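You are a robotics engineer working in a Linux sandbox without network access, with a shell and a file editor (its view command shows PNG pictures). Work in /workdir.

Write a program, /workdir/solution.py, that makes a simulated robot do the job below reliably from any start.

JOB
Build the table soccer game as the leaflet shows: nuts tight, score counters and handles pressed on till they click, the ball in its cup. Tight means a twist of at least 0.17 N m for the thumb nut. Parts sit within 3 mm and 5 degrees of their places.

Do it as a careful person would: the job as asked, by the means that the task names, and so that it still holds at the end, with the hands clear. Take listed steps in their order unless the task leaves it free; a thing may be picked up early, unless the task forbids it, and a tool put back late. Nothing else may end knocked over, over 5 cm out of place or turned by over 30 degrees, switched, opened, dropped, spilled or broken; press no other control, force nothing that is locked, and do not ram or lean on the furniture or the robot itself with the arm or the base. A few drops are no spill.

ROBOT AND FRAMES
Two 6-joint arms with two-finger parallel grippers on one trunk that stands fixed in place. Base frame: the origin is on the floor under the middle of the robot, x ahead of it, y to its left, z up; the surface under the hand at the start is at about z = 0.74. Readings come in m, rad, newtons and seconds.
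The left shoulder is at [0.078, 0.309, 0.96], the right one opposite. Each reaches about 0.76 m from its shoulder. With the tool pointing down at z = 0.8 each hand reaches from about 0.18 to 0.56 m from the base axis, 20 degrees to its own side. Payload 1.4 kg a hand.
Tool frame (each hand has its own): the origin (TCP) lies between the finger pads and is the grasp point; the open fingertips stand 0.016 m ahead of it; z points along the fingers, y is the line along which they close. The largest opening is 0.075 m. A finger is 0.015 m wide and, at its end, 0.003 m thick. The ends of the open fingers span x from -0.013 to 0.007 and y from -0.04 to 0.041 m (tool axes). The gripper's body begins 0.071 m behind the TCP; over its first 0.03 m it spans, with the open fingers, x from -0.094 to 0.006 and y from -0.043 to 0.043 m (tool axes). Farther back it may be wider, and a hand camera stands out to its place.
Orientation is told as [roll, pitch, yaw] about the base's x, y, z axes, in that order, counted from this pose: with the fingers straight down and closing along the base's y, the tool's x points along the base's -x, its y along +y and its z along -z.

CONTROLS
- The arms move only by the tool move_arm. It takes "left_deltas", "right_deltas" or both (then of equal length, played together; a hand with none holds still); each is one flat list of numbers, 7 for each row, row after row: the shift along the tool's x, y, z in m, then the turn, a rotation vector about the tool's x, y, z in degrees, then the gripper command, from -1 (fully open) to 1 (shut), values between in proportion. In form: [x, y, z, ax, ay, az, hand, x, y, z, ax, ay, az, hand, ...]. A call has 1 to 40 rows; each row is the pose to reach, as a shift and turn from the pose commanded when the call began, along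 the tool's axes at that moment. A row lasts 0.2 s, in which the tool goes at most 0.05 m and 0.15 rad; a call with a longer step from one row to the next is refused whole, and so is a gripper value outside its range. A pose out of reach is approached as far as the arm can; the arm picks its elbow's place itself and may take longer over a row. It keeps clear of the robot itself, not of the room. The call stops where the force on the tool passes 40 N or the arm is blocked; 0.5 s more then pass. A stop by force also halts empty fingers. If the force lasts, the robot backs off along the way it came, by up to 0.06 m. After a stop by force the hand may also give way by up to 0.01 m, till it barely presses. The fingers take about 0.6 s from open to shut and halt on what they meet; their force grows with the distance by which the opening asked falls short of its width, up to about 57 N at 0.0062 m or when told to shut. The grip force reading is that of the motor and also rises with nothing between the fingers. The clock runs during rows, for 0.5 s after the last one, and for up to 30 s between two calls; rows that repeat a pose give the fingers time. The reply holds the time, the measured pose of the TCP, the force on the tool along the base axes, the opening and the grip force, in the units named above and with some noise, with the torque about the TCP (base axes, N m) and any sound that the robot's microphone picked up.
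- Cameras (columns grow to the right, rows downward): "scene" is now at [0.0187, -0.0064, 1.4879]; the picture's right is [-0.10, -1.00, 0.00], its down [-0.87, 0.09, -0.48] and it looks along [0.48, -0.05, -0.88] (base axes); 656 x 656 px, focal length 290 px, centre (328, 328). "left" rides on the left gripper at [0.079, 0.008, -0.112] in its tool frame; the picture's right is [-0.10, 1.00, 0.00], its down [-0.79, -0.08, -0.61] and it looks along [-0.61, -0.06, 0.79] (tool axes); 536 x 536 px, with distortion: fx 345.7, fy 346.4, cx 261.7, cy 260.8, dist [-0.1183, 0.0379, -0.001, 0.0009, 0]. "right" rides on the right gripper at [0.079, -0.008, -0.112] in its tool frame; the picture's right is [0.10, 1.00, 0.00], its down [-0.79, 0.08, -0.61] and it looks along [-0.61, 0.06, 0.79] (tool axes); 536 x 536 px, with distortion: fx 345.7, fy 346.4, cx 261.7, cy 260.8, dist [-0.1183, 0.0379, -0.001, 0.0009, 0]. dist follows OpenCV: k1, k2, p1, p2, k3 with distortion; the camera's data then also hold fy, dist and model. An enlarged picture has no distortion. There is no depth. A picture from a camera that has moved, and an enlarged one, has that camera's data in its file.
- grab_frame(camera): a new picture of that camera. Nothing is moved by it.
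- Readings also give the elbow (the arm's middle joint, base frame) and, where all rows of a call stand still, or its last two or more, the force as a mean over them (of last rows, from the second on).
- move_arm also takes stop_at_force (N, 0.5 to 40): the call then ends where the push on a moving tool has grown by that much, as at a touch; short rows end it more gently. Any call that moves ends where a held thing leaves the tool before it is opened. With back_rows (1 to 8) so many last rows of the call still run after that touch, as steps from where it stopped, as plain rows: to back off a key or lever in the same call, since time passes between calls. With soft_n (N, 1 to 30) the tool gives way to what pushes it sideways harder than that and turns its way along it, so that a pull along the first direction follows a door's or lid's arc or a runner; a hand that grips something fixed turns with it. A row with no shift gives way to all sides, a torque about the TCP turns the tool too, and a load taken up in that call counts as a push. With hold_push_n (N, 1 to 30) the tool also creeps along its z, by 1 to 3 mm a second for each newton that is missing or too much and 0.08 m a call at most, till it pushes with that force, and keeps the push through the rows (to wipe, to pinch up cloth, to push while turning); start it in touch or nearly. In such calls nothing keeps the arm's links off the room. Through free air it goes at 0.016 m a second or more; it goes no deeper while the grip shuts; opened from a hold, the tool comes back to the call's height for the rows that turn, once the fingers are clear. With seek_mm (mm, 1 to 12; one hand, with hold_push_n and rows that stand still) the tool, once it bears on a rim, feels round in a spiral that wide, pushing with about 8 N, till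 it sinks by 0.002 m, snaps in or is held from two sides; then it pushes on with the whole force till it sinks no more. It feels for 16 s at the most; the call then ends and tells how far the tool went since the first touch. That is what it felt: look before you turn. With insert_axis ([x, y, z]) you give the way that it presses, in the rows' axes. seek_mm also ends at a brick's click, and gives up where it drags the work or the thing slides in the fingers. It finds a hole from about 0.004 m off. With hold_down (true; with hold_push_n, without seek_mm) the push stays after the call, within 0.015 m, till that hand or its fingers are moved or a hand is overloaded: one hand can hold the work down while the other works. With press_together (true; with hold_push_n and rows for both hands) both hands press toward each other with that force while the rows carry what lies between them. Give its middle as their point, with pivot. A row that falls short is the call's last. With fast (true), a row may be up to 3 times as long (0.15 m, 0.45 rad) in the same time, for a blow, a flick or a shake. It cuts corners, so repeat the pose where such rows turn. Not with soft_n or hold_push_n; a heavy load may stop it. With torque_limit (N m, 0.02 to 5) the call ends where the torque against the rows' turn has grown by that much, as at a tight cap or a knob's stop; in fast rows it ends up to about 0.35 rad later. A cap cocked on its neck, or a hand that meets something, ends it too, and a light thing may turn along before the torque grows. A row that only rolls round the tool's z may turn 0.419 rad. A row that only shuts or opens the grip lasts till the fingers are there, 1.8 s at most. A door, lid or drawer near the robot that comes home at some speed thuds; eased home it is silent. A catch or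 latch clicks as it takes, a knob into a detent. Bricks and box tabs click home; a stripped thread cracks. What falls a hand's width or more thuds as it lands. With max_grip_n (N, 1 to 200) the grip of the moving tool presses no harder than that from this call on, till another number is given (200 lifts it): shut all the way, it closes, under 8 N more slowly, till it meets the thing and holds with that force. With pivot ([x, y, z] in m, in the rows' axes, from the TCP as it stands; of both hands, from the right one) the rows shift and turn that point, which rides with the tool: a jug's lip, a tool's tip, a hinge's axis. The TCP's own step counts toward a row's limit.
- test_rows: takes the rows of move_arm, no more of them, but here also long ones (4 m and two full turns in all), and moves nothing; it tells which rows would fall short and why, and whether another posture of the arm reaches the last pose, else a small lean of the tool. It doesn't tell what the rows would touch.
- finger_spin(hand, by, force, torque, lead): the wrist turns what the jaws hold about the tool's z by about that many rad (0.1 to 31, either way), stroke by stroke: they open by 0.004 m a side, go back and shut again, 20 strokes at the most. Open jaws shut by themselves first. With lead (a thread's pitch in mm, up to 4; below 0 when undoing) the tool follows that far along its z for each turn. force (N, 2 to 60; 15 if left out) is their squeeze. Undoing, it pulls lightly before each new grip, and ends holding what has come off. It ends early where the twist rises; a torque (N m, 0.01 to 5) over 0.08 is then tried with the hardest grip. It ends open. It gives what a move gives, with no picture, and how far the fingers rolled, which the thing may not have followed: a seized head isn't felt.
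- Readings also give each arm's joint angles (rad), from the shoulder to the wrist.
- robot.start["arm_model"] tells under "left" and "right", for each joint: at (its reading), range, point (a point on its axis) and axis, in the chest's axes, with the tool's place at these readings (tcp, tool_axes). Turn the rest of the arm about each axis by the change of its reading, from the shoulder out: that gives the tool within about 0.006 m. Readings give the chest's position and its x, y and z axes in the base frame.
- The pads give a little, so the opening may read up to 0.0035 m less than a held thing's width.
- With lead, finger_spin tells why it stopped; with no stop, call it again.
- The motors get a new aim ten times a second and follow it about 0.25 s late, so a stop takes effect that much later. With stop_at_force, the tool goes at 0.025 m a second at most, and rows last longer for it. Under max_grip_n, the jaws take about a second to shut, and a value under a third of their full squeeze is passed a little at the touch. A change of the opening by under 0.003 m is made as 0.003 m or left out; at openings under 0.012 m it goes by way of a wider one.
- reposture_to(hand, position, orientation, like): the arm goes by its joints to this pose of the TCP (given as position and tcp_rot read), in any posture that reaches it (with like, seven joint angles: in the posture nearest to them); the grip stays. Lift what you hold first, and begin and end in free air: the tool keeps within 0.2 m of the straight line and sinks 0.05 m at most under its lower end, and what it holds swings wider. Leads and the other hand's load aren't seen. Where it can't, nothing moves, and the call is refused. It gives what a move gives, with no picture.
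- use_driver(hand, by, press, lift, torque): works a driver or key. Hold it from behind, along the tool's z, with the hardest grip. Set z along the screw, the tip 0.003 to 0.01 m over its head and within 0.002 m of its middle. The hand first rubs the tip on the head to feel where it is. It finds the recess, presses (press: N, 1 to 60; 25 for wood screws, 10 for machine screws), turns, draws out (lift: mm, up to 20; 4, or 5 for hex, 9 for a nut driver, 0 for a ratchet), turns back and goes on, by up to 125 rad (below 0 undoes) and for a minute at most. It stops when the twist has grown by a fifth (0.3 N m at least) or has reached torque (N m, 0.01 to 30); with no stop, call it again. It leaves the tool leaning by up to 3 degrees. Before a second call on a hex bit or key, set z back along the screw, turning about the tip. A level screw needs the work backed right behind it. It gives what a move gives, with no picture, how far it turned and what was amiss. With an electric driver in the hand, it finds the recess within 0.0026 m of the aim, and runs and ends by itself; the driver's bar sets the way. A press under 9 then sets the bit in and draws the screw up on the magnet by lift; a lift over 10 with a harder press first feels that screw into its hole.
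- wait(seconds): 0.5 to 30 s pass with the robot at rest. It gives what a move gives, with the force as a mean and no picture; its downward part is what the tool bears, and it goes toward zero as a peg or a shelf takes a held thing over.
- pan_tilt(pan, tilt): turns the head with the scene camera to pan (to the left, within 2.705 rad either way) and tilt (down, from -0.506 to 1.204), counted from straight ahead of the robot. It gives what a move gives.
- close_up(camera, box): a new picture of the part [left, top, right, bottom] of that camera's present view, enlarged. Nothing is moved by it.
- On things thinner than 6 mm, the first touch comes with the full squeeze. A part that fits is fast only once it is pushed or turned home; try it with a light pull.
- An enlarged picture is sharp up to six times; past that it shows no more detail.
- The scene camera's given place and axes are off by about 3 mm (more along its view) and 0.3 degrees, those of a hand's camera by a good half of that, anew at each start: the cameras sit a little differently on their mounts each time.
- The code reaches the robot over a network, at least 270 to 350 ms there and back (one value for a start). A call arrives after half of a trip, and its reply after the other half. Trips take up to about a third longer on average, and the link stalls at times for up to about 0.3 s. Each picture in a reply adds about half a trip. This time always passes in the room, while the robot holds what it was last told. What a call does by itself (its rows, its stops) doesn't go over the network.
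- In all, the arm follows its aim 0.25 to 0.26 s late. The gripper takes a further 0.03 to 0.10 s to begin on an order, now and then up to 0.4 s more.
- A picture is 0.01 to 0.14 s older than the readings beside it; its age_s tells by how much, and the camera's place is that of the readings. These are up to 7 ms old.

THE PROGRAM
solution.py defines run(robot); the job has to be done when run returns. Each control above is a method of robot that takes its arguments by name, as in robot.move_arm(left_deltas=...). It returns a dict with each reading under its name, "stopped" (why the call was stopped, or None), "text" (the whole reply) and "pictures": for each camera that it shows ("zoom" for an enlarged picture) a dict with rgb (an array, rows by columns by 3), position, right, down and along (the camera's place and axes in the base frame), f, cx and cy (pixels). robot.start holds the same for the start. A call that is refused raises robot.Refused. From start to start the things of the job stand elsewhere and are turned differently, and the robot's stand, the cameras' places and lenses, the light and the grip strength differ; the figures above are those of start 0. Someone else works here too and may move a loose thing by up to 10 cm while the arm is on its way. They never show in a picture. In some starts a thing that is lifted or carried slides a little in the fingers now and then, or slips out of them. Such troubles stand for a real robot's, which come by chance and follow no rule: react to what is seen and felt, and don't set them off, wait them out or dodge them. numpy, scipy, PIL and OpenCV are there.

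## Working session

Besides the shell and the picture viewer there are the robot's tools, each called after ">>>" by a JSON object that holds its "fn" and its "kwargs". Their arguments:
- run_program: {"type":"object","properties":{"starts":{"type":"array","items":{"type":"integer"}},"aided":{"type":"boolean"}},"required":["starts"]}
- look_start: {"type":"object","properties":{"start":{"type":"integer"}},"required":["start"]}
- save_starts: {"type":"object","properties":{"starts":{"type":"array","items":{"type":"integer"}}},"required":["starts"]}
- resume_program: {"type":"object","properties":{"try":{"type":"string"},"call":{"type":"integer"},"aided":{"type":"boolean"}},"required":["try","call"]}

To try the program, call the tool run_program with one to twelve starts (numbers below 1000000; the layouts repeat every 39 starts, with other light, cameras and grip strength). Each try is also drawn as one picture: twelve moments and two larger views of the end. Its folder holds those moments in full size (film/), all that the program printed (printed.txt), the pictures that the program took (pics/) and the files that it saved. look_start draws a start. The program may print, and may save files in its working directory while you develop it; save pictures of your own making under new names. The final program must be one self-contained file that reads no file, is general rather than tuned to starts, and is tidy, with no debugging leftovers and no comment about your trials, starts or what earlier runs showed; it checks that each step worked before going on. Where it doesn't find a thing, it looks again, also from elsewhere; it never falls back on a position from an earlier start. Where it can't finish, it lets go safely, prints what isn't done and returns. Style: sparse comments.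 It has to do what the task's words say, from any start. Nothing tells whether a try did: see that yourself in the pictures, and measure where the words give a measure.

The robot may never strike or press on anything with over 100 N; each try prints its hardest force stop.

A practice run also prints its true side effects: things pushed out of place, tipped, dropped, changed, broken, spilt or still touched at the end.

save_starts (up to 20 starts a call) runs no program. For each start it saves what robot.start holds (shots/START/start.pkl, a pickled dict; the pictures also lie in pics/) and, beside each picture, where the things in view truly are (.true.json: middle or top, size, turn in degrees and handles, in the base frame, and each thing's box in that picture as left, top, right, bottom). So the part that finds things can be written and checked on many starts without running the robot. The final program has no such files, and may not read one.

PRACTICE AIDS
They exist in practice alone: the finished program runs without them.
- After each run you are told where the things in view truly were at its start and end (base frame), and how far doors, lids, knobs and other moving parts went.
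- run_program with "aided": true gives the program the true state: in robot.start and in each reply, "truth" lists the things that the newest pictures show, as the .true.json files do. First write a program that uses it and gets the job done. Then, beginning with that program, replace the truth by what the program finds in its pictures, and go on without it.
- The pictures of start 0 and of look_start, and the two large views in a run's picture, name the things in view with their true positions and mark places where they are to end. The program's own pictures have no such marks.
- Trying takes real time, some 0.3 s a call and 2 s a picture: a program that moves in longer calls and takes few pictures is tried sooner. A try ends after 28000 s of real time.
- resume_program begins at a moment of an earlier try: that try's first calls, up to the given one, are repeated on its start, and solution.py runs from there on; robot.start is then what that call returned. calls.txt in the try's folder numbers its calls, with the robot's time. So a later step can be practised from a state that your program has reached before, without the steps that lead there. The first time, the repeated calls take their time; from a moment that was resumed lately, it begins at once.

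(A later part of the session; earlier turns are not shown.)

>>> {"fn": "resume_program", "kwargs": {"try": "049_start83", "call": 500, "aided": true}}

```text
start 83: the program ran to its end; ended at 1210 s after 76 calls; force stops 0; side effects: kicker nut0 is still touched; picture: runs/051_start83/film.png
truly, at the start (base frame, m): soccer game case middle [0.462, -0.141, 0.781], turned -92.0 degrees; red defense rod middle [0.402, 0.457, 0.776], turned -82.0 degrees; blue attack rod middle [0.39, 0.368, 0.776], turned -92.0 degrees; red attack rod middle [0.407, 0.502, 0.776], turned -92.0 degrees; blue defense rod middle [0.396, 0.412, 0.776], turned -82.0 degrees; goal middle [0.309, -0.321, 0.76], turned -96.0 degrees; side rail middle [0.628, 0.219, 0.746], turned -93.0 degrees; goal middle [0.366, -0.296, 0.76], turned -92.0 degrees; side rail middle [0.432, -0.43, 0.746], turned 101.0 degrees; small ball middle [0.505, -0.326, 0.751], turned -94.0 degrees; rod handle middle [0.258, 0.059, 0.75], turned 160.0 degrees; thumb nut middle [0.329, 0.24, 0.746], turned -158.0 degrees; rod handle middle [0.347, 0.062, 0.75], turned 23.0 degrees; thumb nut middle [0.662, 0.082, 0.746], turned -108.0 degrees; rod handle middle [0.417, 0.128, 0.75], turned 174.0 degrees; thumb nut middle [0.409, 0.204, 0.746], turned 10.0 degrees
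truly, at the end (base frame, m): soccer game case middle [0.372, -0.191, 0.781], turned -73.0 degrees; red defense rod middle [0.275, -0.207, 0.785], turned 17.0 degrees; blue attack rod middle [0.345, -0.212, 0.785], turned 17.0 degrees; red attack rod middle [0.403, -0.169, 0.785], turned 17.0 degrees; blue defense rod middle [0.474, -0.175, 0.785], turned 17.0 degrees; goal middle [0.227, -0.234, 0.774], turned -73.0 degrees; side rail middle [0.399, -0.275, 0.804], turned 107.0 degrees; goal middle [0.521, -0.145, 0.774], turned -73.0 degrees; side rail middle [0.349, -0.104, 0.804], turned 107.0 degrees; small ball middle [0.505, -0.326, 0.751], turned -94.0 degrees; thumb nut middle [0.253, -0.025, 0.84], turned 29.0 degrees; rod handle middle [0.347, 0.062, 0.75], turned 23.0 degrees; thumb nut middle [0.662, 0.082, 0.746], turned -108.0 degrees; rod handle middle [0.417, 0.128, 0.75], turned 174.0 degrees; thumb nut middle [0.409, 0.204, 0.746], turned 10.0 degrees; rod handle middle [0.484, 0.112, 0.75], turned 10.0 degrees
{'name': 'soccer game case', 'centre': [0.372, -0.19, 0.781], 'size': [0.19, 0.351, 0.082], 'yaw': -73.0, 'tilt': 0, 'foot_top_z': [0.74, 0.821]}
506 0 [('soccer ', [0.372, -0.19, 0.781], -73.0, 0), ('thumb n', [0.526, -0.236, 0.818], 90.0, 0)]
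507 0 [('soccer ', [0.372, -0.19, 0.781], -73.0, 0), ('thumb n', [0.526, -0.236, 0.818], 90.0, 0)]
508 0 [('soccer ', [0.372, -0.19, 0.781], -73.0, 0), ('thumb n', [0.526, -0.236, 0.818], 90.0, 0)]
536 0 [('soccer ', [0.372, -0.191, 0.781], -73.0, 0), ('thumb n', [0.526, -0.238, 0.816], -125.0, 0)]
543 0 [('soccer ', [0.372, -0.191, 0.781], -73.0, 0), ('thumb n', [0.526, -0.238, 0.816], -125.0, 0)]
544 0 [('soccer ', [0.373, -0.191, 0.781], -73.0, 0), ('thumb n', [0.526, -0.237, 0.816], -125.0, 0)]
546 0 [('soccer ', [0.373, -0.191, 0.781], -73.0, 0), ('thumb n', [0.526, -0.237, 0.816], -125.0, 0)]
548 0 [('soccer ', [0.372, -0.191, 0.781], -73.0, 0), ('thumb n', [0.526, -0.237, 0.816], -125.0, 0)]
550 0 [('soccer ', [0.372, -0.191, 0.781], -73.0, 0), ('thumb n', [0.526, -0.237, 0.816], -125.0, 0)]
551 0 [('soccer ', [0.372, -0.191, 0.781], -73.0, 0), ('thumb n', [0.526, -0.237, 0.816], -125.0, 0)]
552 0 [('soccer ', [0.372, -0.191, 0.781], -73.0, 0), ('thumb n', [0.526, -0.237, 0.816], -125.0, 0)]
558 0 [('soccer ', [0.372, -0.191, 0.781], -73.0, 0), ('thumb n', [0.526, -0.237, 0.816], -125.0, 0)]
560 0 [('soccer ', [0.372, -0.191, 0.781], -73.0, 0), ('thumb n', [0.526, -0.237, 0.816], -125.0, 0)]
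561 0 [('soccer ', [0.372, -0.191, 0.781], -73.0, 0), ('thumb n', [0.253, -0.025, 0.848], 29.0, 2), ('thumb n', [0.526, -0.237, 0.816], -125.0, 0)]
```

```bash
cd /workdir; cat src/d_fit.py src/g_find.py; cat dev/x9.py dev/_c9.py dev/ck.py
```

```text
# ---------------------------------------------------------------- fitting models to pictures

class View:
    """A picture without distortion, its camera's pose and what hides things in it.

    Its colours are scaled so that the table, seen between the known things, has one shade all over.
    """

    def __init__(self, picture, pose, screens, known, table, shade):
        self.f = picture["f"]
        self.centre = np.array([picture["cx"], picture["cy"]]) - 0.5
        self.size = np.array(picture["rgb"].shape[1::-1])
        self.pose = pose
        self.screens = [(body, inv(pose) @ T, grow) for body, T, grow in screens]
        self.open = ~self.shadow(screens)
        image = cv2.GaussianBlur(picture["rgb"].astype(np.float32), (0, 0), 0.7)
        small, free = (cv2.resize(np.float32(a), None, fx=1 / 8, fy=1 / 8, interpolation=cv2.INTER_AREA)
                       for a in (image, self.open & ~self.shadow(known)))
        uv = np.dstack(np.meshgrid(*map(np.arange, free.shape[::-1]))) * 8 + 3.5
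        likely = weight = (wood(small) * (free > 0.99) * table[cells(self.on_level(uv, TABLE))])[..., None]
        blur = min(0.005 * self.f / max(pose[2, 3] - TABLE, 0.1), 25)
        for _ in range(3):
            ground = cv2.GaussianBlur(small * weight, (0, 0), blur) + 0.005 * shade
            ground /= cv2.GaussianBlur(weight, (0, 0), blur)[..., None] + 0.005
            weight = likely * np.exp(-np.sum((np.log((small + 6) / (ground + 6)) / 0.2) ** 2, 2, keepdims=True))
        self.shade = np.float32((np.sum(small * weight, (0, 1)) + 2000 * shade) / (weight.sum() + 2000))
        self.image = np.uint8(np.clip(image * cv2.resize(WOOD / ground, tuple(self.size)) + 0.5, 0, 255))
        self.bare = bare(image, self.image)

    def pixels(self, P):
        q = put(inv(self.pose), P)
        return q[..., :2] / np.maximum(q[..., 2:], 1e-3) * self.f + self.centre

    def rays(self, uv):
        d = (np.asarray(uv, float) - self.centre) / self.f
        return np.concatenate([d, np.ones_like(d[..., :1])], -1) @ self.pose[:3, :3].T

    def on_level(self, uv, z):
        d, eye = self.rays(uv), self.pose[:3, 3]
        return eye + d * ((z - eye[2]) / np.minimum(d[..., 2:], -1e-3))

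    def shows(self, P, others=(), border=3):
        uv = self.pixels(P)
        ok = np.all((uv > border) & (uv < self.size - 1 - border), 1)
        for body, T, grow in [*((body, self.pose @ T, grow) for body, T, grow in self.screens), *others]:
            Ti = inv(T)
            if ok.any():
                ok[ok] = ~body.hides(put(Ti, P[ok]), put(Ti, self.pose[:3, 3]), grow)
        return ok

    def sample(self, uv):
        grid = np.float32(uv).reshape(len(uv), -1, 2)
        out = cv2.remap(self.image, grid, None, cv2.INTER_LINEAR, borderMode=cv2.BORDER_REPLICATE)
        return np.float32(out).reshape(uv.shape[:-1] + (-1,))

    def likeness(self, kind, T, others):
        """How well a thing's colour or net shows, about 1 if it does; and how much of the thing can be seen."""
        P = put(T, kind.dots)
        shown = self.shows(P, others + [(kind.body, T, 0)] * (kind is CASE))
        nets = [self.netting(T @ face, pitch, [*others, (kind.body, T, 0)]) for face, pitch in NETS if kind is GOAL]
        if any(nets):
            return min(max(nets) / 0.7, 1.15) ** 3, shown.mean()
        colours = self.sample(self.pixels(P))[shown]
        tinted = np.maximum(kind.patches[0][0](colours), 0.6 * glare(colours))
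        return min((tinted.sum() + 5) / (shown.sum() + 10) / 0.7, 1), shown.mean()

    def netting(self, face, pitch, others):
        """How closely a face matches a net of eight by five holes with this pitch; 0 if it cannot be seen."""
        eye, half = put(inv(face), self.pose[:3, 3]), 2.5 * pitch[1] + 4.5
        uv = np.dstack(np.meshgrid(np.arange(-31, 31.1, 0.5), np.arange(-half, half + 0.1, 0.5)))
        P = put(face, np.pad(uv.reshape(-1, 2), [(0, 0), (0, 1)]) * MM)
        if eye[2] < 0.3 * norm(eye) or self.shows(P[::7] + face[:3, 2] * 0.0005, others).mean() < 0.5:
            return 0.0
        grey = np.log(self.sample(self.pixels(P).reshape(uv.shape)).mean(2) + 8)
        holes = np.all((np.abs(uv) < np.multiply(pitch, (4, 2.5))) & (np.abs((uv / pitch + [0, 0.5]) % 1 - 0.5) < 0.41), 2)
        pattern = cv2.GaussianBlur(np.float32(~holes), (0, 0), 0.6 + 2.2 * norm(eye) / self.f / MM)
        grey, pattern = (a - cv2.GaussianBlur(a, (0, 0), 5) for a in (grey, pattern))
        return max(cv2.matchTemplate(grey, pattern[5:-5, 5:-5], cv2.TM_CCOEFF_NORMED).max(), 0.01)

    def shadow(self, bodies):
        """Which pixels are covered by these bodies, each grown by its margin."""
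        mask = np.zeros(self.size[::-1], np.uint8)
        for body, T, grow in bodies:
            for solid in body.solids:
                q = put(inv(self.pose) @ T, solid.reshape(-1, 3))
                if q[:, 2].max() > 0.02:
                    uv = np.clip(q[:, :2] / np.maximum(q[:, 2:], 0.02) * self.f + self.centre, -3000, 3000)
                    hull = cv2.convexHull(np.int32(uv * 8))
                    cv2.fillConvexPoly(mask, hull, 1, shift=3)
                    if grow > 0:
                        width = 2 * grow * self.f / max(q[:, 2].mean(), 0.05)
                        cv2.polylines(mask, [hull], True, 1, int(width) + 1, shift=3)
        return mask > 0

    def from_above(self, values, level):
        """Pixel values laid out on the table's grid, as if they lay at this height."""
        lens = np.array([[self.f, 0, self.centre[0]], [0, self.f, self.centre[1]], [0, 0, 1]])
        grid = np.array([[0, CELL, CORNER[0]], [CELL, 0, CORNER[1]], [0, 0, TABLE + level], [0, 0, 1]])
        H = lens @ inv(self.pose)[:3] @ grid
        return cv2.warpPerspective(np.float32(values), H, GRID[::-1], flags=cv2.INTER_LINEAR | cv2.WARP_INVERSE_MAP)

    def sharpness(self, P):
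        """How well points on the table show: about 1 from straight above at 0.3 m, 0 if behind or far."""
        d = np.float32(P - self.pose[:3, 3])
        far = norm(d, axis=-1)
        return (d @ self.pose[:3, 2] > 0.03) * (d[..., 2] / far) ** 2 * (0.3 / np.maximum(far, 0.2)) ** 2 * (far < 0.65)


def edge_samples(view, body, T, others):
    """Visible edge samples: index, pixel, outward normal, outline flag, pixels per step of the body."""
    i, rim = body.seen(put(inv(T), view.pose[:3, 3]))
    ok = view.shows(put(T, body.p[i]), others)
    i, rim = i[ok], rim[ok]
    C = inv(view.pose) @ T
    q, d = put(C, body.p[i]), body.dir[i] @ C[:3, :3].T
    along = d[:, :2] - q[:, :2] / q[:, 2:] * d[:, 2:]
    n = unit(along)[:, ::-1] * [1, -1]
    g = np.c_[n, -np.sum(n * q[:, :2], 1) / q[:, 2]] * (view.f / q[:, 2:]) @ C[:3, :3]
    side = np.where(np.sum(g * (body.n1[i] + body.n2[i]), 1) < 0, -1, 1)[:, None]
    n, g = n * side, g * side
    span = norm(along, axis=1) * body.length[i] * view.f / q[:, 2]
    uv = q[:, :2] / q[:, 2:] * view.f + view.centre
    return i, uv, n, rim, np.c_[g, np.cross(body.p[i], g)], np.minimum(span / 6, 1)


def edge_candidates(view, uv, n, stripe, rim, reach, tint, trust):
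    """The likeliest edge places along each normal, and their strengths from 0 to 1."""
    s = np.arange(-reach - 4, reach + 5)
    grid = uv[:, None, None] + s[:, None, None] * n[:, None, None] + \
        np.array([-1.5, 0, 1.5])[:, None] * (n[:, ::-1] * [1, -1])[:, None, None]
    patch = view.sample(grid)
    line = patch.mean(2)
    across = norm(patch[:, 4:-4, 2] - patch[:, 4:-4, 0], axis=-1) / 1.5
    strength = norm(line[:, 5:-3] - line[:, 3:-5], axis=-1)
    if stripe.any():
        pale = line[stripe].min(2)
        strength[stripe] = 1.5 * (2 * pale[:, 4:-4] - pale[:, 7:-1] - pale[:, 1:-7]
                                  - np.abs(pale[:, 7:-1] - pale[:, 1:-7]) * 0.7)
    mid, before, after = strength[:, 1:-1], strength[:, :-2], strength[:, 2:]
    place = s[5:-5] + np.clip(0.5 * (before - after) / np.minimum(before + after - 2 * mid, -1e-3), -0.5, 0.5)
    net = np.maximum(mid - across[:, 1:-1] - 5, 0) * ((mid >= before) & (mid > after))
    power = net / (net + 25)
    if tint is not None:
        own = tint(line)
        inner, outer = own[:, 3:-7], own[:, 7:-3]
        power *= np.where(rim[:, None], (trust + (1 - trust) * inner) * (1 - 0.7 * outer), 0.5 * np.maximum(inner, outer))
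    best = np.argsort(-power, 1)[:, :5]
    return np.take_along_axis(place, best, 1), np.take_along_axis(power, best, 1)


class Fit:
    def __init__(self, pose, score=0.0, count=0.0, spread=None):
        self.pose, self.score, self.edges, self.count, self.shown = pose, score, score, count, 0.0
        self.spread = np.eye(6) if spread is None else spread


def loose(mm, degrees):
    """A covariance of shifts and turns about a body's own axes."""
    return np.diag(np.r_[np.ones(3) * mm * MM, rad(np.ones(3) * degrees)] ** 2 + 1e-12)


def fit(views, body, T0, spread, others=(), tint=None, trust=0.0, rounds=3):
    """The pose near T0 at which the body's edges best meet those in the pictures.

    With a tint, an outline that lacks it on its inner side counts only by the share given as trust.
    """
    root = np.linalg.cholesky(spread + 1e-14 * np.eye(6))
    rng = np.random.default_rng(1)
    z = np.zeros(6)
    for k in range(rounds):
        T, found = nudge(T0, root @ z), []
        for view in views:
            i, uv, n, rim, J, weight = edge_samples(view, body, T, others)
            if len(i) < 6:
                continue
            J = J @ root
            reach = int(np.clip(2.5 * np.percentile(norm(J, axis=1), 80) + 3, 6, 48)) if k == 0 else 7
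            weight = weight * np.where(body.kind[i] == 2, 2, 1)
            found.append((J, weight, *edge_candidates(view, uv, n, body.kind[i] == 2, rim, reach, tint, trust)))
        if not found:
            return Fit(T0, spread=spread)
        J, weight, place, power = (np.concatenate(a) for a in zip(*found))
        place = place + (J @ z)[:, None]

        def match(zs, blur):
            d = place - (zs @ J.T)[..., None]
            return power * np.exp(-0.5 * (d / blur) ** 2), d

        def merit(zs, blur):
            return match(zs, blur)[0].max(-1) @ weight - 0.5 * np.sum(zs ** 2, -1)

        def settle(z, blurs):
            for blur in blurs:
                like, d = match(z, blur)
                like = like / (like.sum(1, keepdims=True) + 0.15) * (weight * 0.5 / blur ** 2)[:, None]
                H = J.T @ (J * like.sum(1)[:, None]) + np.eye(6)
                z = z + np.linalg.solve(H, J.T @ np.sum(like * d, 1) - z)
            return z, H

        if k == 0:
            wide = np.clip(np.median(norm(J, axis=1)) / 3, 1.5, 5)
            zs = np.r_[[z], rng.normal(size=(250, 6)) * 1.1]
            zs = np.r_[[z], zs[np.argsort(-merit(zs, wide))[:5]]]
            zs = np.array([settle(s, np.geomspace(wide, 1, 9))[0] for s in zs])
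            z = zs[np.argmax(merit(zs, 1.2))]
        z, H = settle(z, (1.5, 1.0, 0.8, 0.7, 0.7))
    hit = np.minimum(match(z, 1.2)[0].max(1) / 0.4, 1)
    return Fit(nudge(T0, root @ z), hit @ weight / weight.sum(), hit @ weight, root @ np.linalg.inv(H) @ root.T)
# ---------------------------------------------------------------- finding things by colour

class Chart:
    """The table from above: what some views agree on, apart from what known things cover in them.

    A base is a known thing that is searched like the table.
    """

    def __init__(self, views, known=(), base=None):
        self.views, self.known, self.base = views, known, base
        covers = [other for other in known if base is None or other[0] is not base.body]
        self.free = [view.open & ~view.shadow(covers) for view in views]
        self.layers = {}

    def layer(self, tint=None, level=0.0):
        """How much of each cell has this colour at this height; with no colour, how much is bare."""
        if (tint, level) not in self.layers:
            total, seen = np.zeros((2, *GRID), np.float32)
            for view, free in zip(self.views, self.free):
                weight = view.sharpness(GROUND[::5, ::5] + [2 * CELL, 2 * CELL, 0])
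                weight = cv2.resize(np.float32(weight), GRID[::-1])
                total += weight * view.from_above((tint(view.image) if tint else view.bare) * free, level)
                seen += weight * view.from_above(free, level)
            self.layers[tint, level] = total / (seen + 0.02)
        return self.layers[tint, level]

    def spot(self, kind, rests=None, least=0.4, count=6, floor=0.0):
        """Rough poses, the best first, at which a kind's colours show if it lies so high above the table."""
        found = []
        for rest in range(len(kind.rests)) if rests is None else rests:
            plans = [self.layer(tint, level + floor) for tint, level, _ in kind.stencils(rest, 0.0)]
            at = np.argwhere(sum(plans) > 0.5)
            if len(at) < 12:
                continue
            low, high = np.maximum(at.min(0) - 20, 0), at.max(0) + 20
            plans = [plan[low[0]:high[0], low[1]:high[1]] for plan in plans]
            yaws = kind.headings(kind.rests[rest])
            scores = np.array([sum(cv2.filter2D(plan, -1, stencil, borderType=cv2.BORDER_CONSTANT)
                                   for plan, (*_, stencil) in zip(plans, kind.stencils(rest, yaw))) for yaw in yaws])
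            best = scores.max(0)
            for i, j in np.argwhere((best > least) & (best == cv2.dilate(best, np.ones((13, 13))))):
                pose = flat(*CELLS[low[0] + i, low[1] + j], yaws[scores[:, i, j].argmax()], TABLE + floor) @ kind.rests[rest]
                found.append((best[i, j], pose))
        return sorted(found, key=lambda f: -f[0])[:count]

    def clearest(self, kind, T, count=3):
        P = put(T, kind.body.p[::7])
        worth = []
        for view, free in zip(self.views, self.free):
            u, v = np.int32(np.clip(view.pixels(P), -1, view.size)).T + 1
            worth.append(np.mean(np.pad(free, 1)[v, u] * view.sharpness(P)))
        return [i for i in np.argsort(worth)[::-1][:count] if worth[i] > 0.15 * max(worth)]

    def examine(self, kind, T, perched):
        """The fitted pose, and from 0 to 1 how well edges and colour bear it out."""
        chosen = self.clearest(kind, T)
        spread = kind.spread(T, 4, 6, *(7, 6) * perched)
        found = fit([self.views[i] for i in chosen], kind.body, T, spread, self.known, kind.tint, 0.4 * (kind is GOAL))
        if kind is GOAL:
            return found, max((self.views[i].likeness(kind, found.pose, self.known)[0] for i in chosen), default=0)
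        both = either = 1e-6
        for i in chosen:
            view = self.views[i]
            near = view.shadow([(kind.body, found.pose, 5 * MM)]) & self.free[i]
            own, tinted = view.shadow([(kind.paint, found.pose, 0)])[near], kind.patches[0][0](view.image[near])
            both, either = both + own @ tinted, either + np.maximum(own, tinted).sum()
        return found, both / either


def find_landmark(view, kind, others=()):
    """The case or the full rack, in a picture whose camera may be some degrees off."""
    best = Fit(None)
    for _, T in Chart([view]).spot(kind, least=0.2, count=3):
        sight = T[:3, :3].T @ (T[:3, 3] - view.pose[:3, 3])
        spread = loose(4, 3.5)
        spread[:3, :3] += np.outer(sight, sight) * 0.04 ** 2
        found = fit([view], kind.body, T, spread, others, rounds=2)
        found = fit([view], kind.body, found.pose, spread / 2, others)
        best = max(best, found, key=lambda f: f.score * (f.count > 100))
        if best.score > 0.65:
            break
    return best




def run(robot):
    robot = Tape(robot)
    S = load_state(Job.__new__(Job), robot, '/workdir/runs/' + FROM)
    robot.n = int(FROM[-8:-4])
    S.__dict__.setdefault('ghosts', [])
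    try:
        exec(TODO, dict(globals(), S=S, L=S.left, R=S.right, robot=robot))
    except Exception:
        log(traceback.format_exc()); print(traceback.format_exc()[-600:])

FROM = '044_start26/state0375.pkl'
TODO = '''
S.complete(min(S.steps[4], key=lambda s: s.strain(S.case.pose[None])[0]))
'''


# ======================== dev checkpoints
import os, sys
def _named():
    g = globals(); out = {}
    for k in [*LOOSE, *RODS, CASE, RACK]: out['K' + k.name] = k; out['B' + k.name] = k.body
    out['KFULL'] = FULL_RACK; out['BFULL'] = FULL_RACK.body
    for n in ('Thing', 'Scene', 'Arm', 'Calibration', 'View', 'Body', 'Hands', 'Planner', 'Job', 'Seat', 'Hop'):
        if n in g: out['C' + n] = g[n]
    return out
def save_state(S, name, album=False):
    ids = {id(v): k for k, v in _named().items()}; ids[id(S.left.robot)] = 'robot'
    class P(pickle.Pickler):
        def persistent_id(s, o): return ids.get(id(o))
    keep = S.album
    if not album: S.album = []
    with open(name, 'wb') as f: P(f).dump({k: v for k, v in S.__dict__.items() if not callable(v)})
    S.album = keep
def load_state(S, robot, name):
    names = dict(_named(), robot=robot)
    class U(pickle.Unpickler):
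        def persistent_load(s, k): return names[k]
    S.__dict__.update(U(open(name, 'rb')).load()); return S
def checkpoint(S, album=False):
    t = _TAPE[0]
    try: save_state(S, f'state{t.n:04d}.pkl', album); log('CHECKPOINT', t.n)
    except Exception as e: log('CHECKPOINT FAILED', e)


_measure = Hands.measure
def _logged_measure(self, thing, views, spread, T=None):
    T0 = thing.pose if T is None else T
    found = _measure(self, thing, views, spread, T)
    t = _TAPE[0]
    if t is not None and t.f:
        vs = []
        for v in views:
            new = not hasattr(v, 'vid')
            if new: v.vid = (t.n, id(v))
            vs.append(dict(vid=v.vid, pose=v.pose, f=v.f, centre=v.centre, width=v.arm.width, tool=v.arm.pose_at(v.q),
                           jpg=cv2.imencode('.jpg', v.image[..., ::-1], [1, 96])[1] if new else None))
        with open('fits.pkl', 'ab') as f:
            pickle.dump(dict(n=t.n, kind=thing.kind.name, views=vs, T0=T0, spread=spread, pose=found.pose, score=found.score,
                             others=[(o.kind.name, o.pose) for o in self.things if o is not thing]), f)
    return found
Hands.measure = _logged_measure
```

```bash
cd /workdir; cat src/a_base.py src/b_solid.py src/c_tints.py; cat dev/dry.py; cat /tmp/ed.py
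```

```text
"""Builds the table soccer game with two arms, guided by the hand cameras."""
import contextlib
import functools
import itertools

import cv2
import numpy as np
from scipy.spatial.transform import Rotation

MM = 1e-3
TABLE = 0.74
X, Y, Z = np.eye(3)
DOWN = np.diag([-1.0, 1.0, -1.0])
norm = np.linalg.norm
rad = np.radians


# ---------------------------------------------------------------- frames

def turn(w):
    return cv2.Rodrigues(np.asarray(w, float))[0]


def rotvec(R):
    return Rotation.from_matrix(R).as_rotvec()


def frame(p=(0, 0, 0), R=None):
    T = np.eye(4)
    T[:3, 3] = p
    if R is not None:
        T[:3, :3] = R
    return T


def flat(x, y, yaw, z=TABLE):
    return frame((x, y, z), turn(Z * yaw))


def inv(T):
    return frame(-T[:3, :3].T @ T[:3, 3], T[:3, :3].T)


def put(T, P):
    return np.asarray(P, float) @ T[:3, :3].T + T[:3, 3]


def shifted(T, d):
    return frame(T[:3, 3] + d, T[:3, :3])


def nudge(T, v):
    return T @ frame(v[:3], turn(v[3:]))


def gap(A, B):
    """The shift and turn, in A's axes, that lead from A to B."""
    D = inv(A) @ B
    return np.r_[D[:3, 3], rotvec(D[:3, :3])]


def yaw_of(T):
    return np.arctan2(T[1, 0], T[0, 0])


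def wrap(a):
    return (a + np.pi) % (2 * np.pi) - np.pi


def unit(v):
    return v / np.maximum(norm(v, axis=-1, keepdims=True), 1e-12)


# ---------------------------------------------------------------- solid models (dimensions in mm)

def box(x0, x1, y0, y1, z0, z1):
    return np.array([[(x0, y0, z), (x1, y0, z), (x1, y1, z), (x0, y1, z)] for z in (z0, z1)], float)


def lathe(profile, at=(0, 0, 0), axis=2, sides=16):
    """A convex body of revolution from (height, radius) pairs."""
    a = (np.arange(sides) + 0.5) * 2 * np.pi / sides
    rings = np.array([np.c_[r * np.cos(a), r * np.sin(a), np.full(sides, h)] for h, r in profile])
    return np.roll(rings, axis - 2, axis=2) + at


def circle(r, at=(0, 0, 0), axis=2, sides=24):
    ring = lathe([(0, r)], at, axis, sides)[0]
    return list(zip(ring, np.roll(ring, -1, 0)))


def outline(*corners):
    return list(zip(corners[:-1], corners[1:]))


class Body:
    """Convex solids, with sample points on their edges and on marks drawn on them."""

    def __init__(self, solids, marks=(), stripes=(), step=4.0):
        self.solids = [np.asarray(s, float) * MM for s in solids]
        planes, self.first, edges = [], [], []
        for s in self.solids:
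            mid, nxt = s.mean((0, 1)), np.roll(s, -1, 1)
            side = unit(np.cross(nxt[1:] - s[:-1], s[1:] - nxt[:-1]))
            side *= np.sign(np.sum(side * (s[:-1] + nxt[1:] - 2 * mid), -1))[..., None]
            caps = [unit(np.cross(r[1] - r[0], r[2] - r[0])) for r in (s[0], s[-1])]
            caps = [n * np.sign(n @ (r[0] - mid)) for n, r in zip(caps, (s[0], s[-1]))]
            normals = np.r_[side.reshape(-1, 3), caps]
            self.first.append(sum(map(len, planes)))
            planes.append(np.c_[normals, -(s.reshape(-1, 3) @ normals.T).max(0)])
            bands = [np.tile(caps[0], (s.shape[1], 1)), *side, np.tile(caps[1], (s.shape[1], 1))]
            for i, ring in enumerate(s):
                edges += zip(ring, nxt[i], bands[i], bands[i + 1], itertools.repeat(0))
                if i:
                    edges += zip(s[i - 1], ring, bands[i], np.roll(bands[i], 1, 0), itertools.repeat(0))
        self.planes = np.concatenate(planes)
        for kind, lines in ((1, marks), (2, stripes)):
            edges += [(np.array(a) * MM, np.array(b) * MM, Z, Z, kind) for a, b in lines]
        rows = []
        for a, b, n1, n2, kind in edges:
            n = int(norm(b - a) / (step * MM) + 0.613) or 1
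            rows += [np.r_[a + (b - a) * (i + 0.5) / n, unit(b - a), n1, n2, kind, norm(b - a) / n]
                     for i in range(n)]
        rows = np.array(rows)
        p, n1, n2 = rows[:, :3], rows[:, 6:9], rows[:, 9:12]
        covered = self.inside(p + (n1 - n2) * 2e-4) != self.inside(p + (n2 - n1) * 2e-4)
        buried = self.inside(p + (n1 + n2) * 2e-4)
        square = np.abs(np.sum(n1 * n2, 1)) < 0.1
        rows = rows[(rows[:, 12] > 0) | ~(buried | (covered & square))]
        self.p, self.dir, self.n1, self.n2 = (rows[:, i:i + 3] for i in (0, 3, 6, 9))
        self.kind, self.length = rows[:, 12].astype(int), rows[:, 13]
        self.sharp = np.sum(self.n1 * self.n2, 1) < 0.3
        self.corners = np.concatenate([s.reshape(-1, 3) for s in self.solids])
        self.low, self.high = self.corners.min(0), self.corners.max(0)

    def distance(self, P):
        """A lower bound of each point's distance from the body; negative inside."""
        s = P @ self.planes[:, :3].T + self.planes[:, 3]
        return np.maximum.reduceat(s, self.first, 1).min(1)

    def inside(self, P):
        return self.distance(P) < 0

    def hides(self, P, eye, grow):
        sp = (P @ self.planes[:, :3].T + (self.planes[:, 3] - grow)).astype(np.float32)
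        se = (self.planes[:, :3] @ eye + self.planes[:, 3] - grow).astype(np.float32)
        t = sp / (sp - se + 1e-12)
        enter = np.where(sp > 0, np.where(se > 0, 2, t), 0)
        leave = np.where((se > 0) & (sp <= 0), t, 1)
        return (np.maximum.reduceat(enter, self.first, 1) < np.minimum.reduceat(leave, self.first, 1)).any(1)

    def seen(self, eye):
        """The samples that form a visible edge from this eye point, and which of them are outlines."""
        v = eye - self.p
        f1, f2 = np.sum(v * self.n1, 1) > 0, np.sum(v * self.n2, 1) > 0
        i = np.flatnonzero((f1 != f2) | (self.sharp & f1) | (self.kind > 0))
        i = i[~self.hides(self.p[i], eye, -0.15 * MM)]
        return i, (f1 != f2)[i]
# ---------------------------------------------------------------- colours, each from 0 to 1

WOOD = np.float32([170, 141, 109])


def above(x, level, soft):
    return np.clip((x - level) / soft + 0.5, 0, 1)


def below(x, level, soft):
    return above(level, x, soft)


def ratios(c):
    r, g, b = np.moveaxis(np.float32(c) + 6, -1, 0)
    return np.log(r / g), np.log(g / b), np.maximum(np.maximum(r, g), b) - 6


def green(c):
    rg, gb, light = ratios(c)
    return below(rg, -0.2, 0.1) * above(gb, 0.1, 0.1) * above(light, 35, 10)


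def red(c):
    rg, gb, light = ratios(c)
    return above(rg, 0.65, 0.2) * above(rg - 2 * gb, 0.2, 0.2) * above(light, 55, 20)


def blue(c):
    rg, gb, light = ratios(c)
    return below(rg + gb, -0.4, 0.2) * below(gb, -0.2, 0.1) * above(light, 45, 20)


def dark(c):
    rg, gb, light = ratios(c)
    grey = below(np.abs(rg + gb), 0.3, 0.15) * below(np.abs(rg), 0.2, 0.1)
    return np.maximum(grey * below(light, 120, 30), below(light, 40, 16) * below(np.abs(rg), 0.3, 0.1))


def white(c):
    rg, gb, light = ratios(c)
    return above(light, 115, 40) * below(np.abs(rg + gb), 0.26, 0.12) * below(np.abs(rg), 0.17, 0.08)


def brown(c):
    rg, gb, light = ratios(c)
    return above(rg - gb, 0.03, 0.07) * above(rg, 0.18, 0.08) * below(rg, 0.7, 0.2) * below(light, 148, 24)


def orange(c):
    rg, gb, light = ratios(c)
    sunlit = above(gb - 2 * rg, 0.13, 0.12) * above(rg, 0, 0.06) * above(light, 168, 16)
    return np.maximum(above(gb, 0.82, 0.24) * above(rg, 0.2, 0.1) * above(light, 35, 15), sunlit)


def glare(c):
    rg, gb, light = ratios(c)
    return below(np.abs(rg + gb + 0.12), 0.3, 0.1) * below(np.abs(rg), 0.15, 0.08) * above(light, 90, 20)


def wood(c):
    rg, gb, light = ratios(c)
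    hue = below(np.abs(rg - 0.17), 0.2, 0.05) * below(np.abs(gb - 0.24), 0.23, 0.05) * above(gb - rg, -0.06, 0.04)
    return hue * above(light, 85, 20)


def bare(raw, levelled):
    (rg, gb, light), (raw_rg, raw_gb, raw_light) = ratios(levelled), ratios(raw)
    warm = raw_rg + raw_gb > np.interp(raw_light, (200, 235), (0.23, 0.08))
    return (np.abs(rg - 0.2) < 0.1) & (np.abs(gb - 0.28) < 0.15) & (light > 115) & warm & (raw_light > 90)


# dry.py layouts... : the planner alone, on true layouts filled up at random
from env import *
import env, re
LAY=pickle.load(open('/workdir/dev/layouts.pkl','rb')); OUT=[]
def log(*a): OUT.append(' '.join(str(x) for x in a))
env.log=log
def layout(s,seed=0):
    rng=np.random.default_rng(s+100*seed); start=pickle.load(open(f'/workdir/shots/{s}/start.pkl','rb'))
    S=Dry(Fake(start)); rods={}
    for arm in S.arms: arm.errors=USUAL+PRIOR*rng.normal(size=ERRORS)*.8
    for t in LAY[s]:
        n,(x,y,z),yaw=t['name'],t['centre'],rad(t['yaw']); long=yaw+np.pi/2*(t['size'][1]>t['size'][0])
        if 'case' in n: S.case=Thing(CASE,flat(x,y,wrap(2*long)/2+np.pi*(s in (15,26) or seed%2)))
        elif n.endswith(' rod'): rods[n]=np.array([x,y])
        else:
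            k={'goal':GOAL,'side rail':RAIL,'small ball':BALL,'rod handle':HANDLE,'thumb nut':NUT}[n]
            S.things.append(Thing(k,flat(x,y,(long+np.pi/2*(k is GOAL) if k is not HANDLE else yaw)+np.pi*rng.integers(2))@k.rests[0]))
    P=np.array([rods[k.name] for k in RODS]); d=P[3]-P[0]; R=flat(*P.mean(0),np.arctan2(d[1],d[0])); R=R@frame(-Y*.014)
    S.rack=Thing(RACK,R); S.things+=[S.case,S.rack]+[Thing(k,R@frame(np.array([x,0,45])*MM),S.rack) for k,x in zip(RODS,RACKED)]
    edge=min(S.case.pose[0,3]-rng.uniform(.205,.25),min(put(t.pose,t.body.corners)[:,0].min() for t in S.things)+.01); S.edge=edge
    S.table=(CELLS[...,0]>edge)&(CELLS[...,1]>-.6); S.heights=np.float32((CELLS[...,0]>.74)|((CELLS[...,1]>R[1,3]+.16)&(CELLS[...,0]>.28)))*.15
    for k,n in sorted(LOOSE.items(),key=lambda i:i[0] is not RING):
        tries=0
        while sum(t.kind is k for t in S.things)<n:
            tries+=1; T=flat(*(S.case.pose[:2,3]+rng.uniform([-.03,-.19-tries/3000],[.045+tries/3000,-.135]) if k is RING else rng.uniform([.26,-.45],[.68,.33])),rng.uniform(0,6.3))@k.rests[0]
            if distance_from(S.taken())[cells(put(T,k.body.p))].min()>.022 and REACH[cells(T[:3,3])]<.66: S.things.append(Thing(k,T))
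    S.count=dict(carry=0,haul=0,tow=0); S.notes=[]
    return S
class Dry(Job):
    def survey(s): pass
    def face(s,t): t.faced=True
    def take(s,t,hop):
        hop.arm.q=hop.arm.reading_for(t.pose@hop.grasp); t.move(t.pose,hop.arm); t.doubts=0; s.count['carry']+=t is not s.case; return True
    def lay(s,t,pose,o): t.move(t.kind.settled(pose))
    def let_go(s,arm,o): pass
    def find_case(s): pass
    def regroup(s): pass
    def haul(s,arm,poses,f):
        ring=[t for t in s.things if t.kind is RING][0]; d=1
        for T in poses: arm.q=arm.reading_for(T); d=min(d,CASE.body.distance(put(inv(s.case.pose),[ring.pose[:3,3]+Z*.003]))[0]-.0165)
        s.count['haul']+=1; s.notes.append('HAUL(%d,%d,%d)'%(*s.case.pose[:2,3]*1000,np.degrees(yaw_of(s.case.pose)))+' RING%d'%(d*1000)*int(d<.008)); return True
    def fetch(s,t):
        fixed = footprint([(u.body, u.pose) for u in s.things if u.kind in (CASE, RACK, RING)]) | (distance_from(s.table) > 0.02)
        plan=tow(s.arms,s.room(t),t,fixed,s.taken(t))
        if plan: s.misses.append(plan[1]); t.move(shifted(t.pose,plan[2])); t.doubts+=1; s.count['tow']+=1; s.notes.append('tow:'+t.kind.name[:9])
        return plan is not None
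    def insert(s,t,seat,hop):
        W=hop.pose@hop.grasp; B=shifted(W,-s.case.pose[:3,:3]@seat.way*(seat.standoff+.002))
        if hop.arm.slack(B)<0 or hop.arm.spacing(B,hop.width)<.005: s.notes.append('HIGH!%s%.2f'%(seat.name[:4],hop.arm.slack(B)))
        if seat.kind is BALL: s.notes.append('ball rise %d tilt %d open %d'%((hop.pose-s.case.pose@seat.local)[2,3]*1000+.5,tilt_of(W),hop.openings[1]*1000))
        if seat.kind in COUNTERS: s.notes.append('C%d/%d'%(hop.arm.strength(W,-Z),tilt_of(W)))
        t.move(s.case.pose@seat.local,s.case); return True
    def screw(s,seat):
        home=shifted(seat.local,-Z*.006); arm,p=stroke(s.arms,s.room(seat.thing),put(s.case.pose,home[:3,3]))
        if arm is None: raise Trouble('no stroke')
        s.notes.append('N%d'%(len(p)*6)); seat.thing.move(s.case.pose@home,s.case)
    def clamp(s,seat):
        rod,x,outward=seat.rod.thing,seat.local[0,3],-seat.way[1]; rod.move(s.case.pose@shifted(seat.rod.local,seat.way*.012),s.case); f=[]
        for point,way in [((x,-0.098*outward,0.0645),-seat.way),(put(seat.thing.local,Y*0.031),seat.way)]:
            way=s.case.pose[:3,:3]@way; T,force=poke(s.left if way[1]<0 else s.right,s.room(),put(s.case.pose,point),way)
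            if T is None: raise Trouble('no poke %s'%way.round())
            f.append(force)
        s.notes.append('H%d/%d'%tuple(f))
    def centre(s,seat):
        h,rod=seat.thing,seat.rod.thing; h.move(rod.pose@frame(Y*.1575),rod)
        if not route(s.arms,s.room(h),h,(shifted(h.pose,-rod.local[1,3]*s.case.pose[:3,1])[None],[0])): s.notes.append('NOCENTRE')
        rod.move(s.case.pose@seat.rod.local,s.case)
env.checkpoint=lambda *a: None
if __name__=='__main__':
    for a in sys.argv[1:]:
        s,seed=(list(map(int,a.split(':')))+[0])[:2]; S=layout(s,seed); t0=time.time(); OUT.clear(); im=topview(S); said=[]
        env.print=lambda *a: said.append(a[0])
        try: S.build(); r='ok'
        except Trouble as e: r='FAILED '+str(e)
        print(a,r,'e%d %.0fs'%(S.edge*1000,time.time()-t0),S.count,*S.notes,*sorted(set(said)),flush=True)
        open(f'/tmp/dry{s}_{seed}.txt','w').write('\n'.join(OUT)); cv2.imwrite(f'/tmp/dry{s}_{seed}.png',np.vstack([im,topview(S)])[...,::-1])
def sub(f,a,b,n=1):
    f=f if '/' in f else 'src/'+f+'.py'
    s=open(f).read(); assert s.count(a)>=1,(f,a); assert n==0 or s.count(a)==n,(f,a,s.count(a)); open(f,'w').write(s.replace(a,b))
def between(f,a,b,new):
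    f=f if '/' in f else 'src/'+f+'.py'
    s=open(f).read(); assert s.count(a)==1,(f,a,s.count(a)); i=s.index(a); j=s.index(b,i) if b else len(s); open(f,'w').write(s[:i]+new+s[j:])
```

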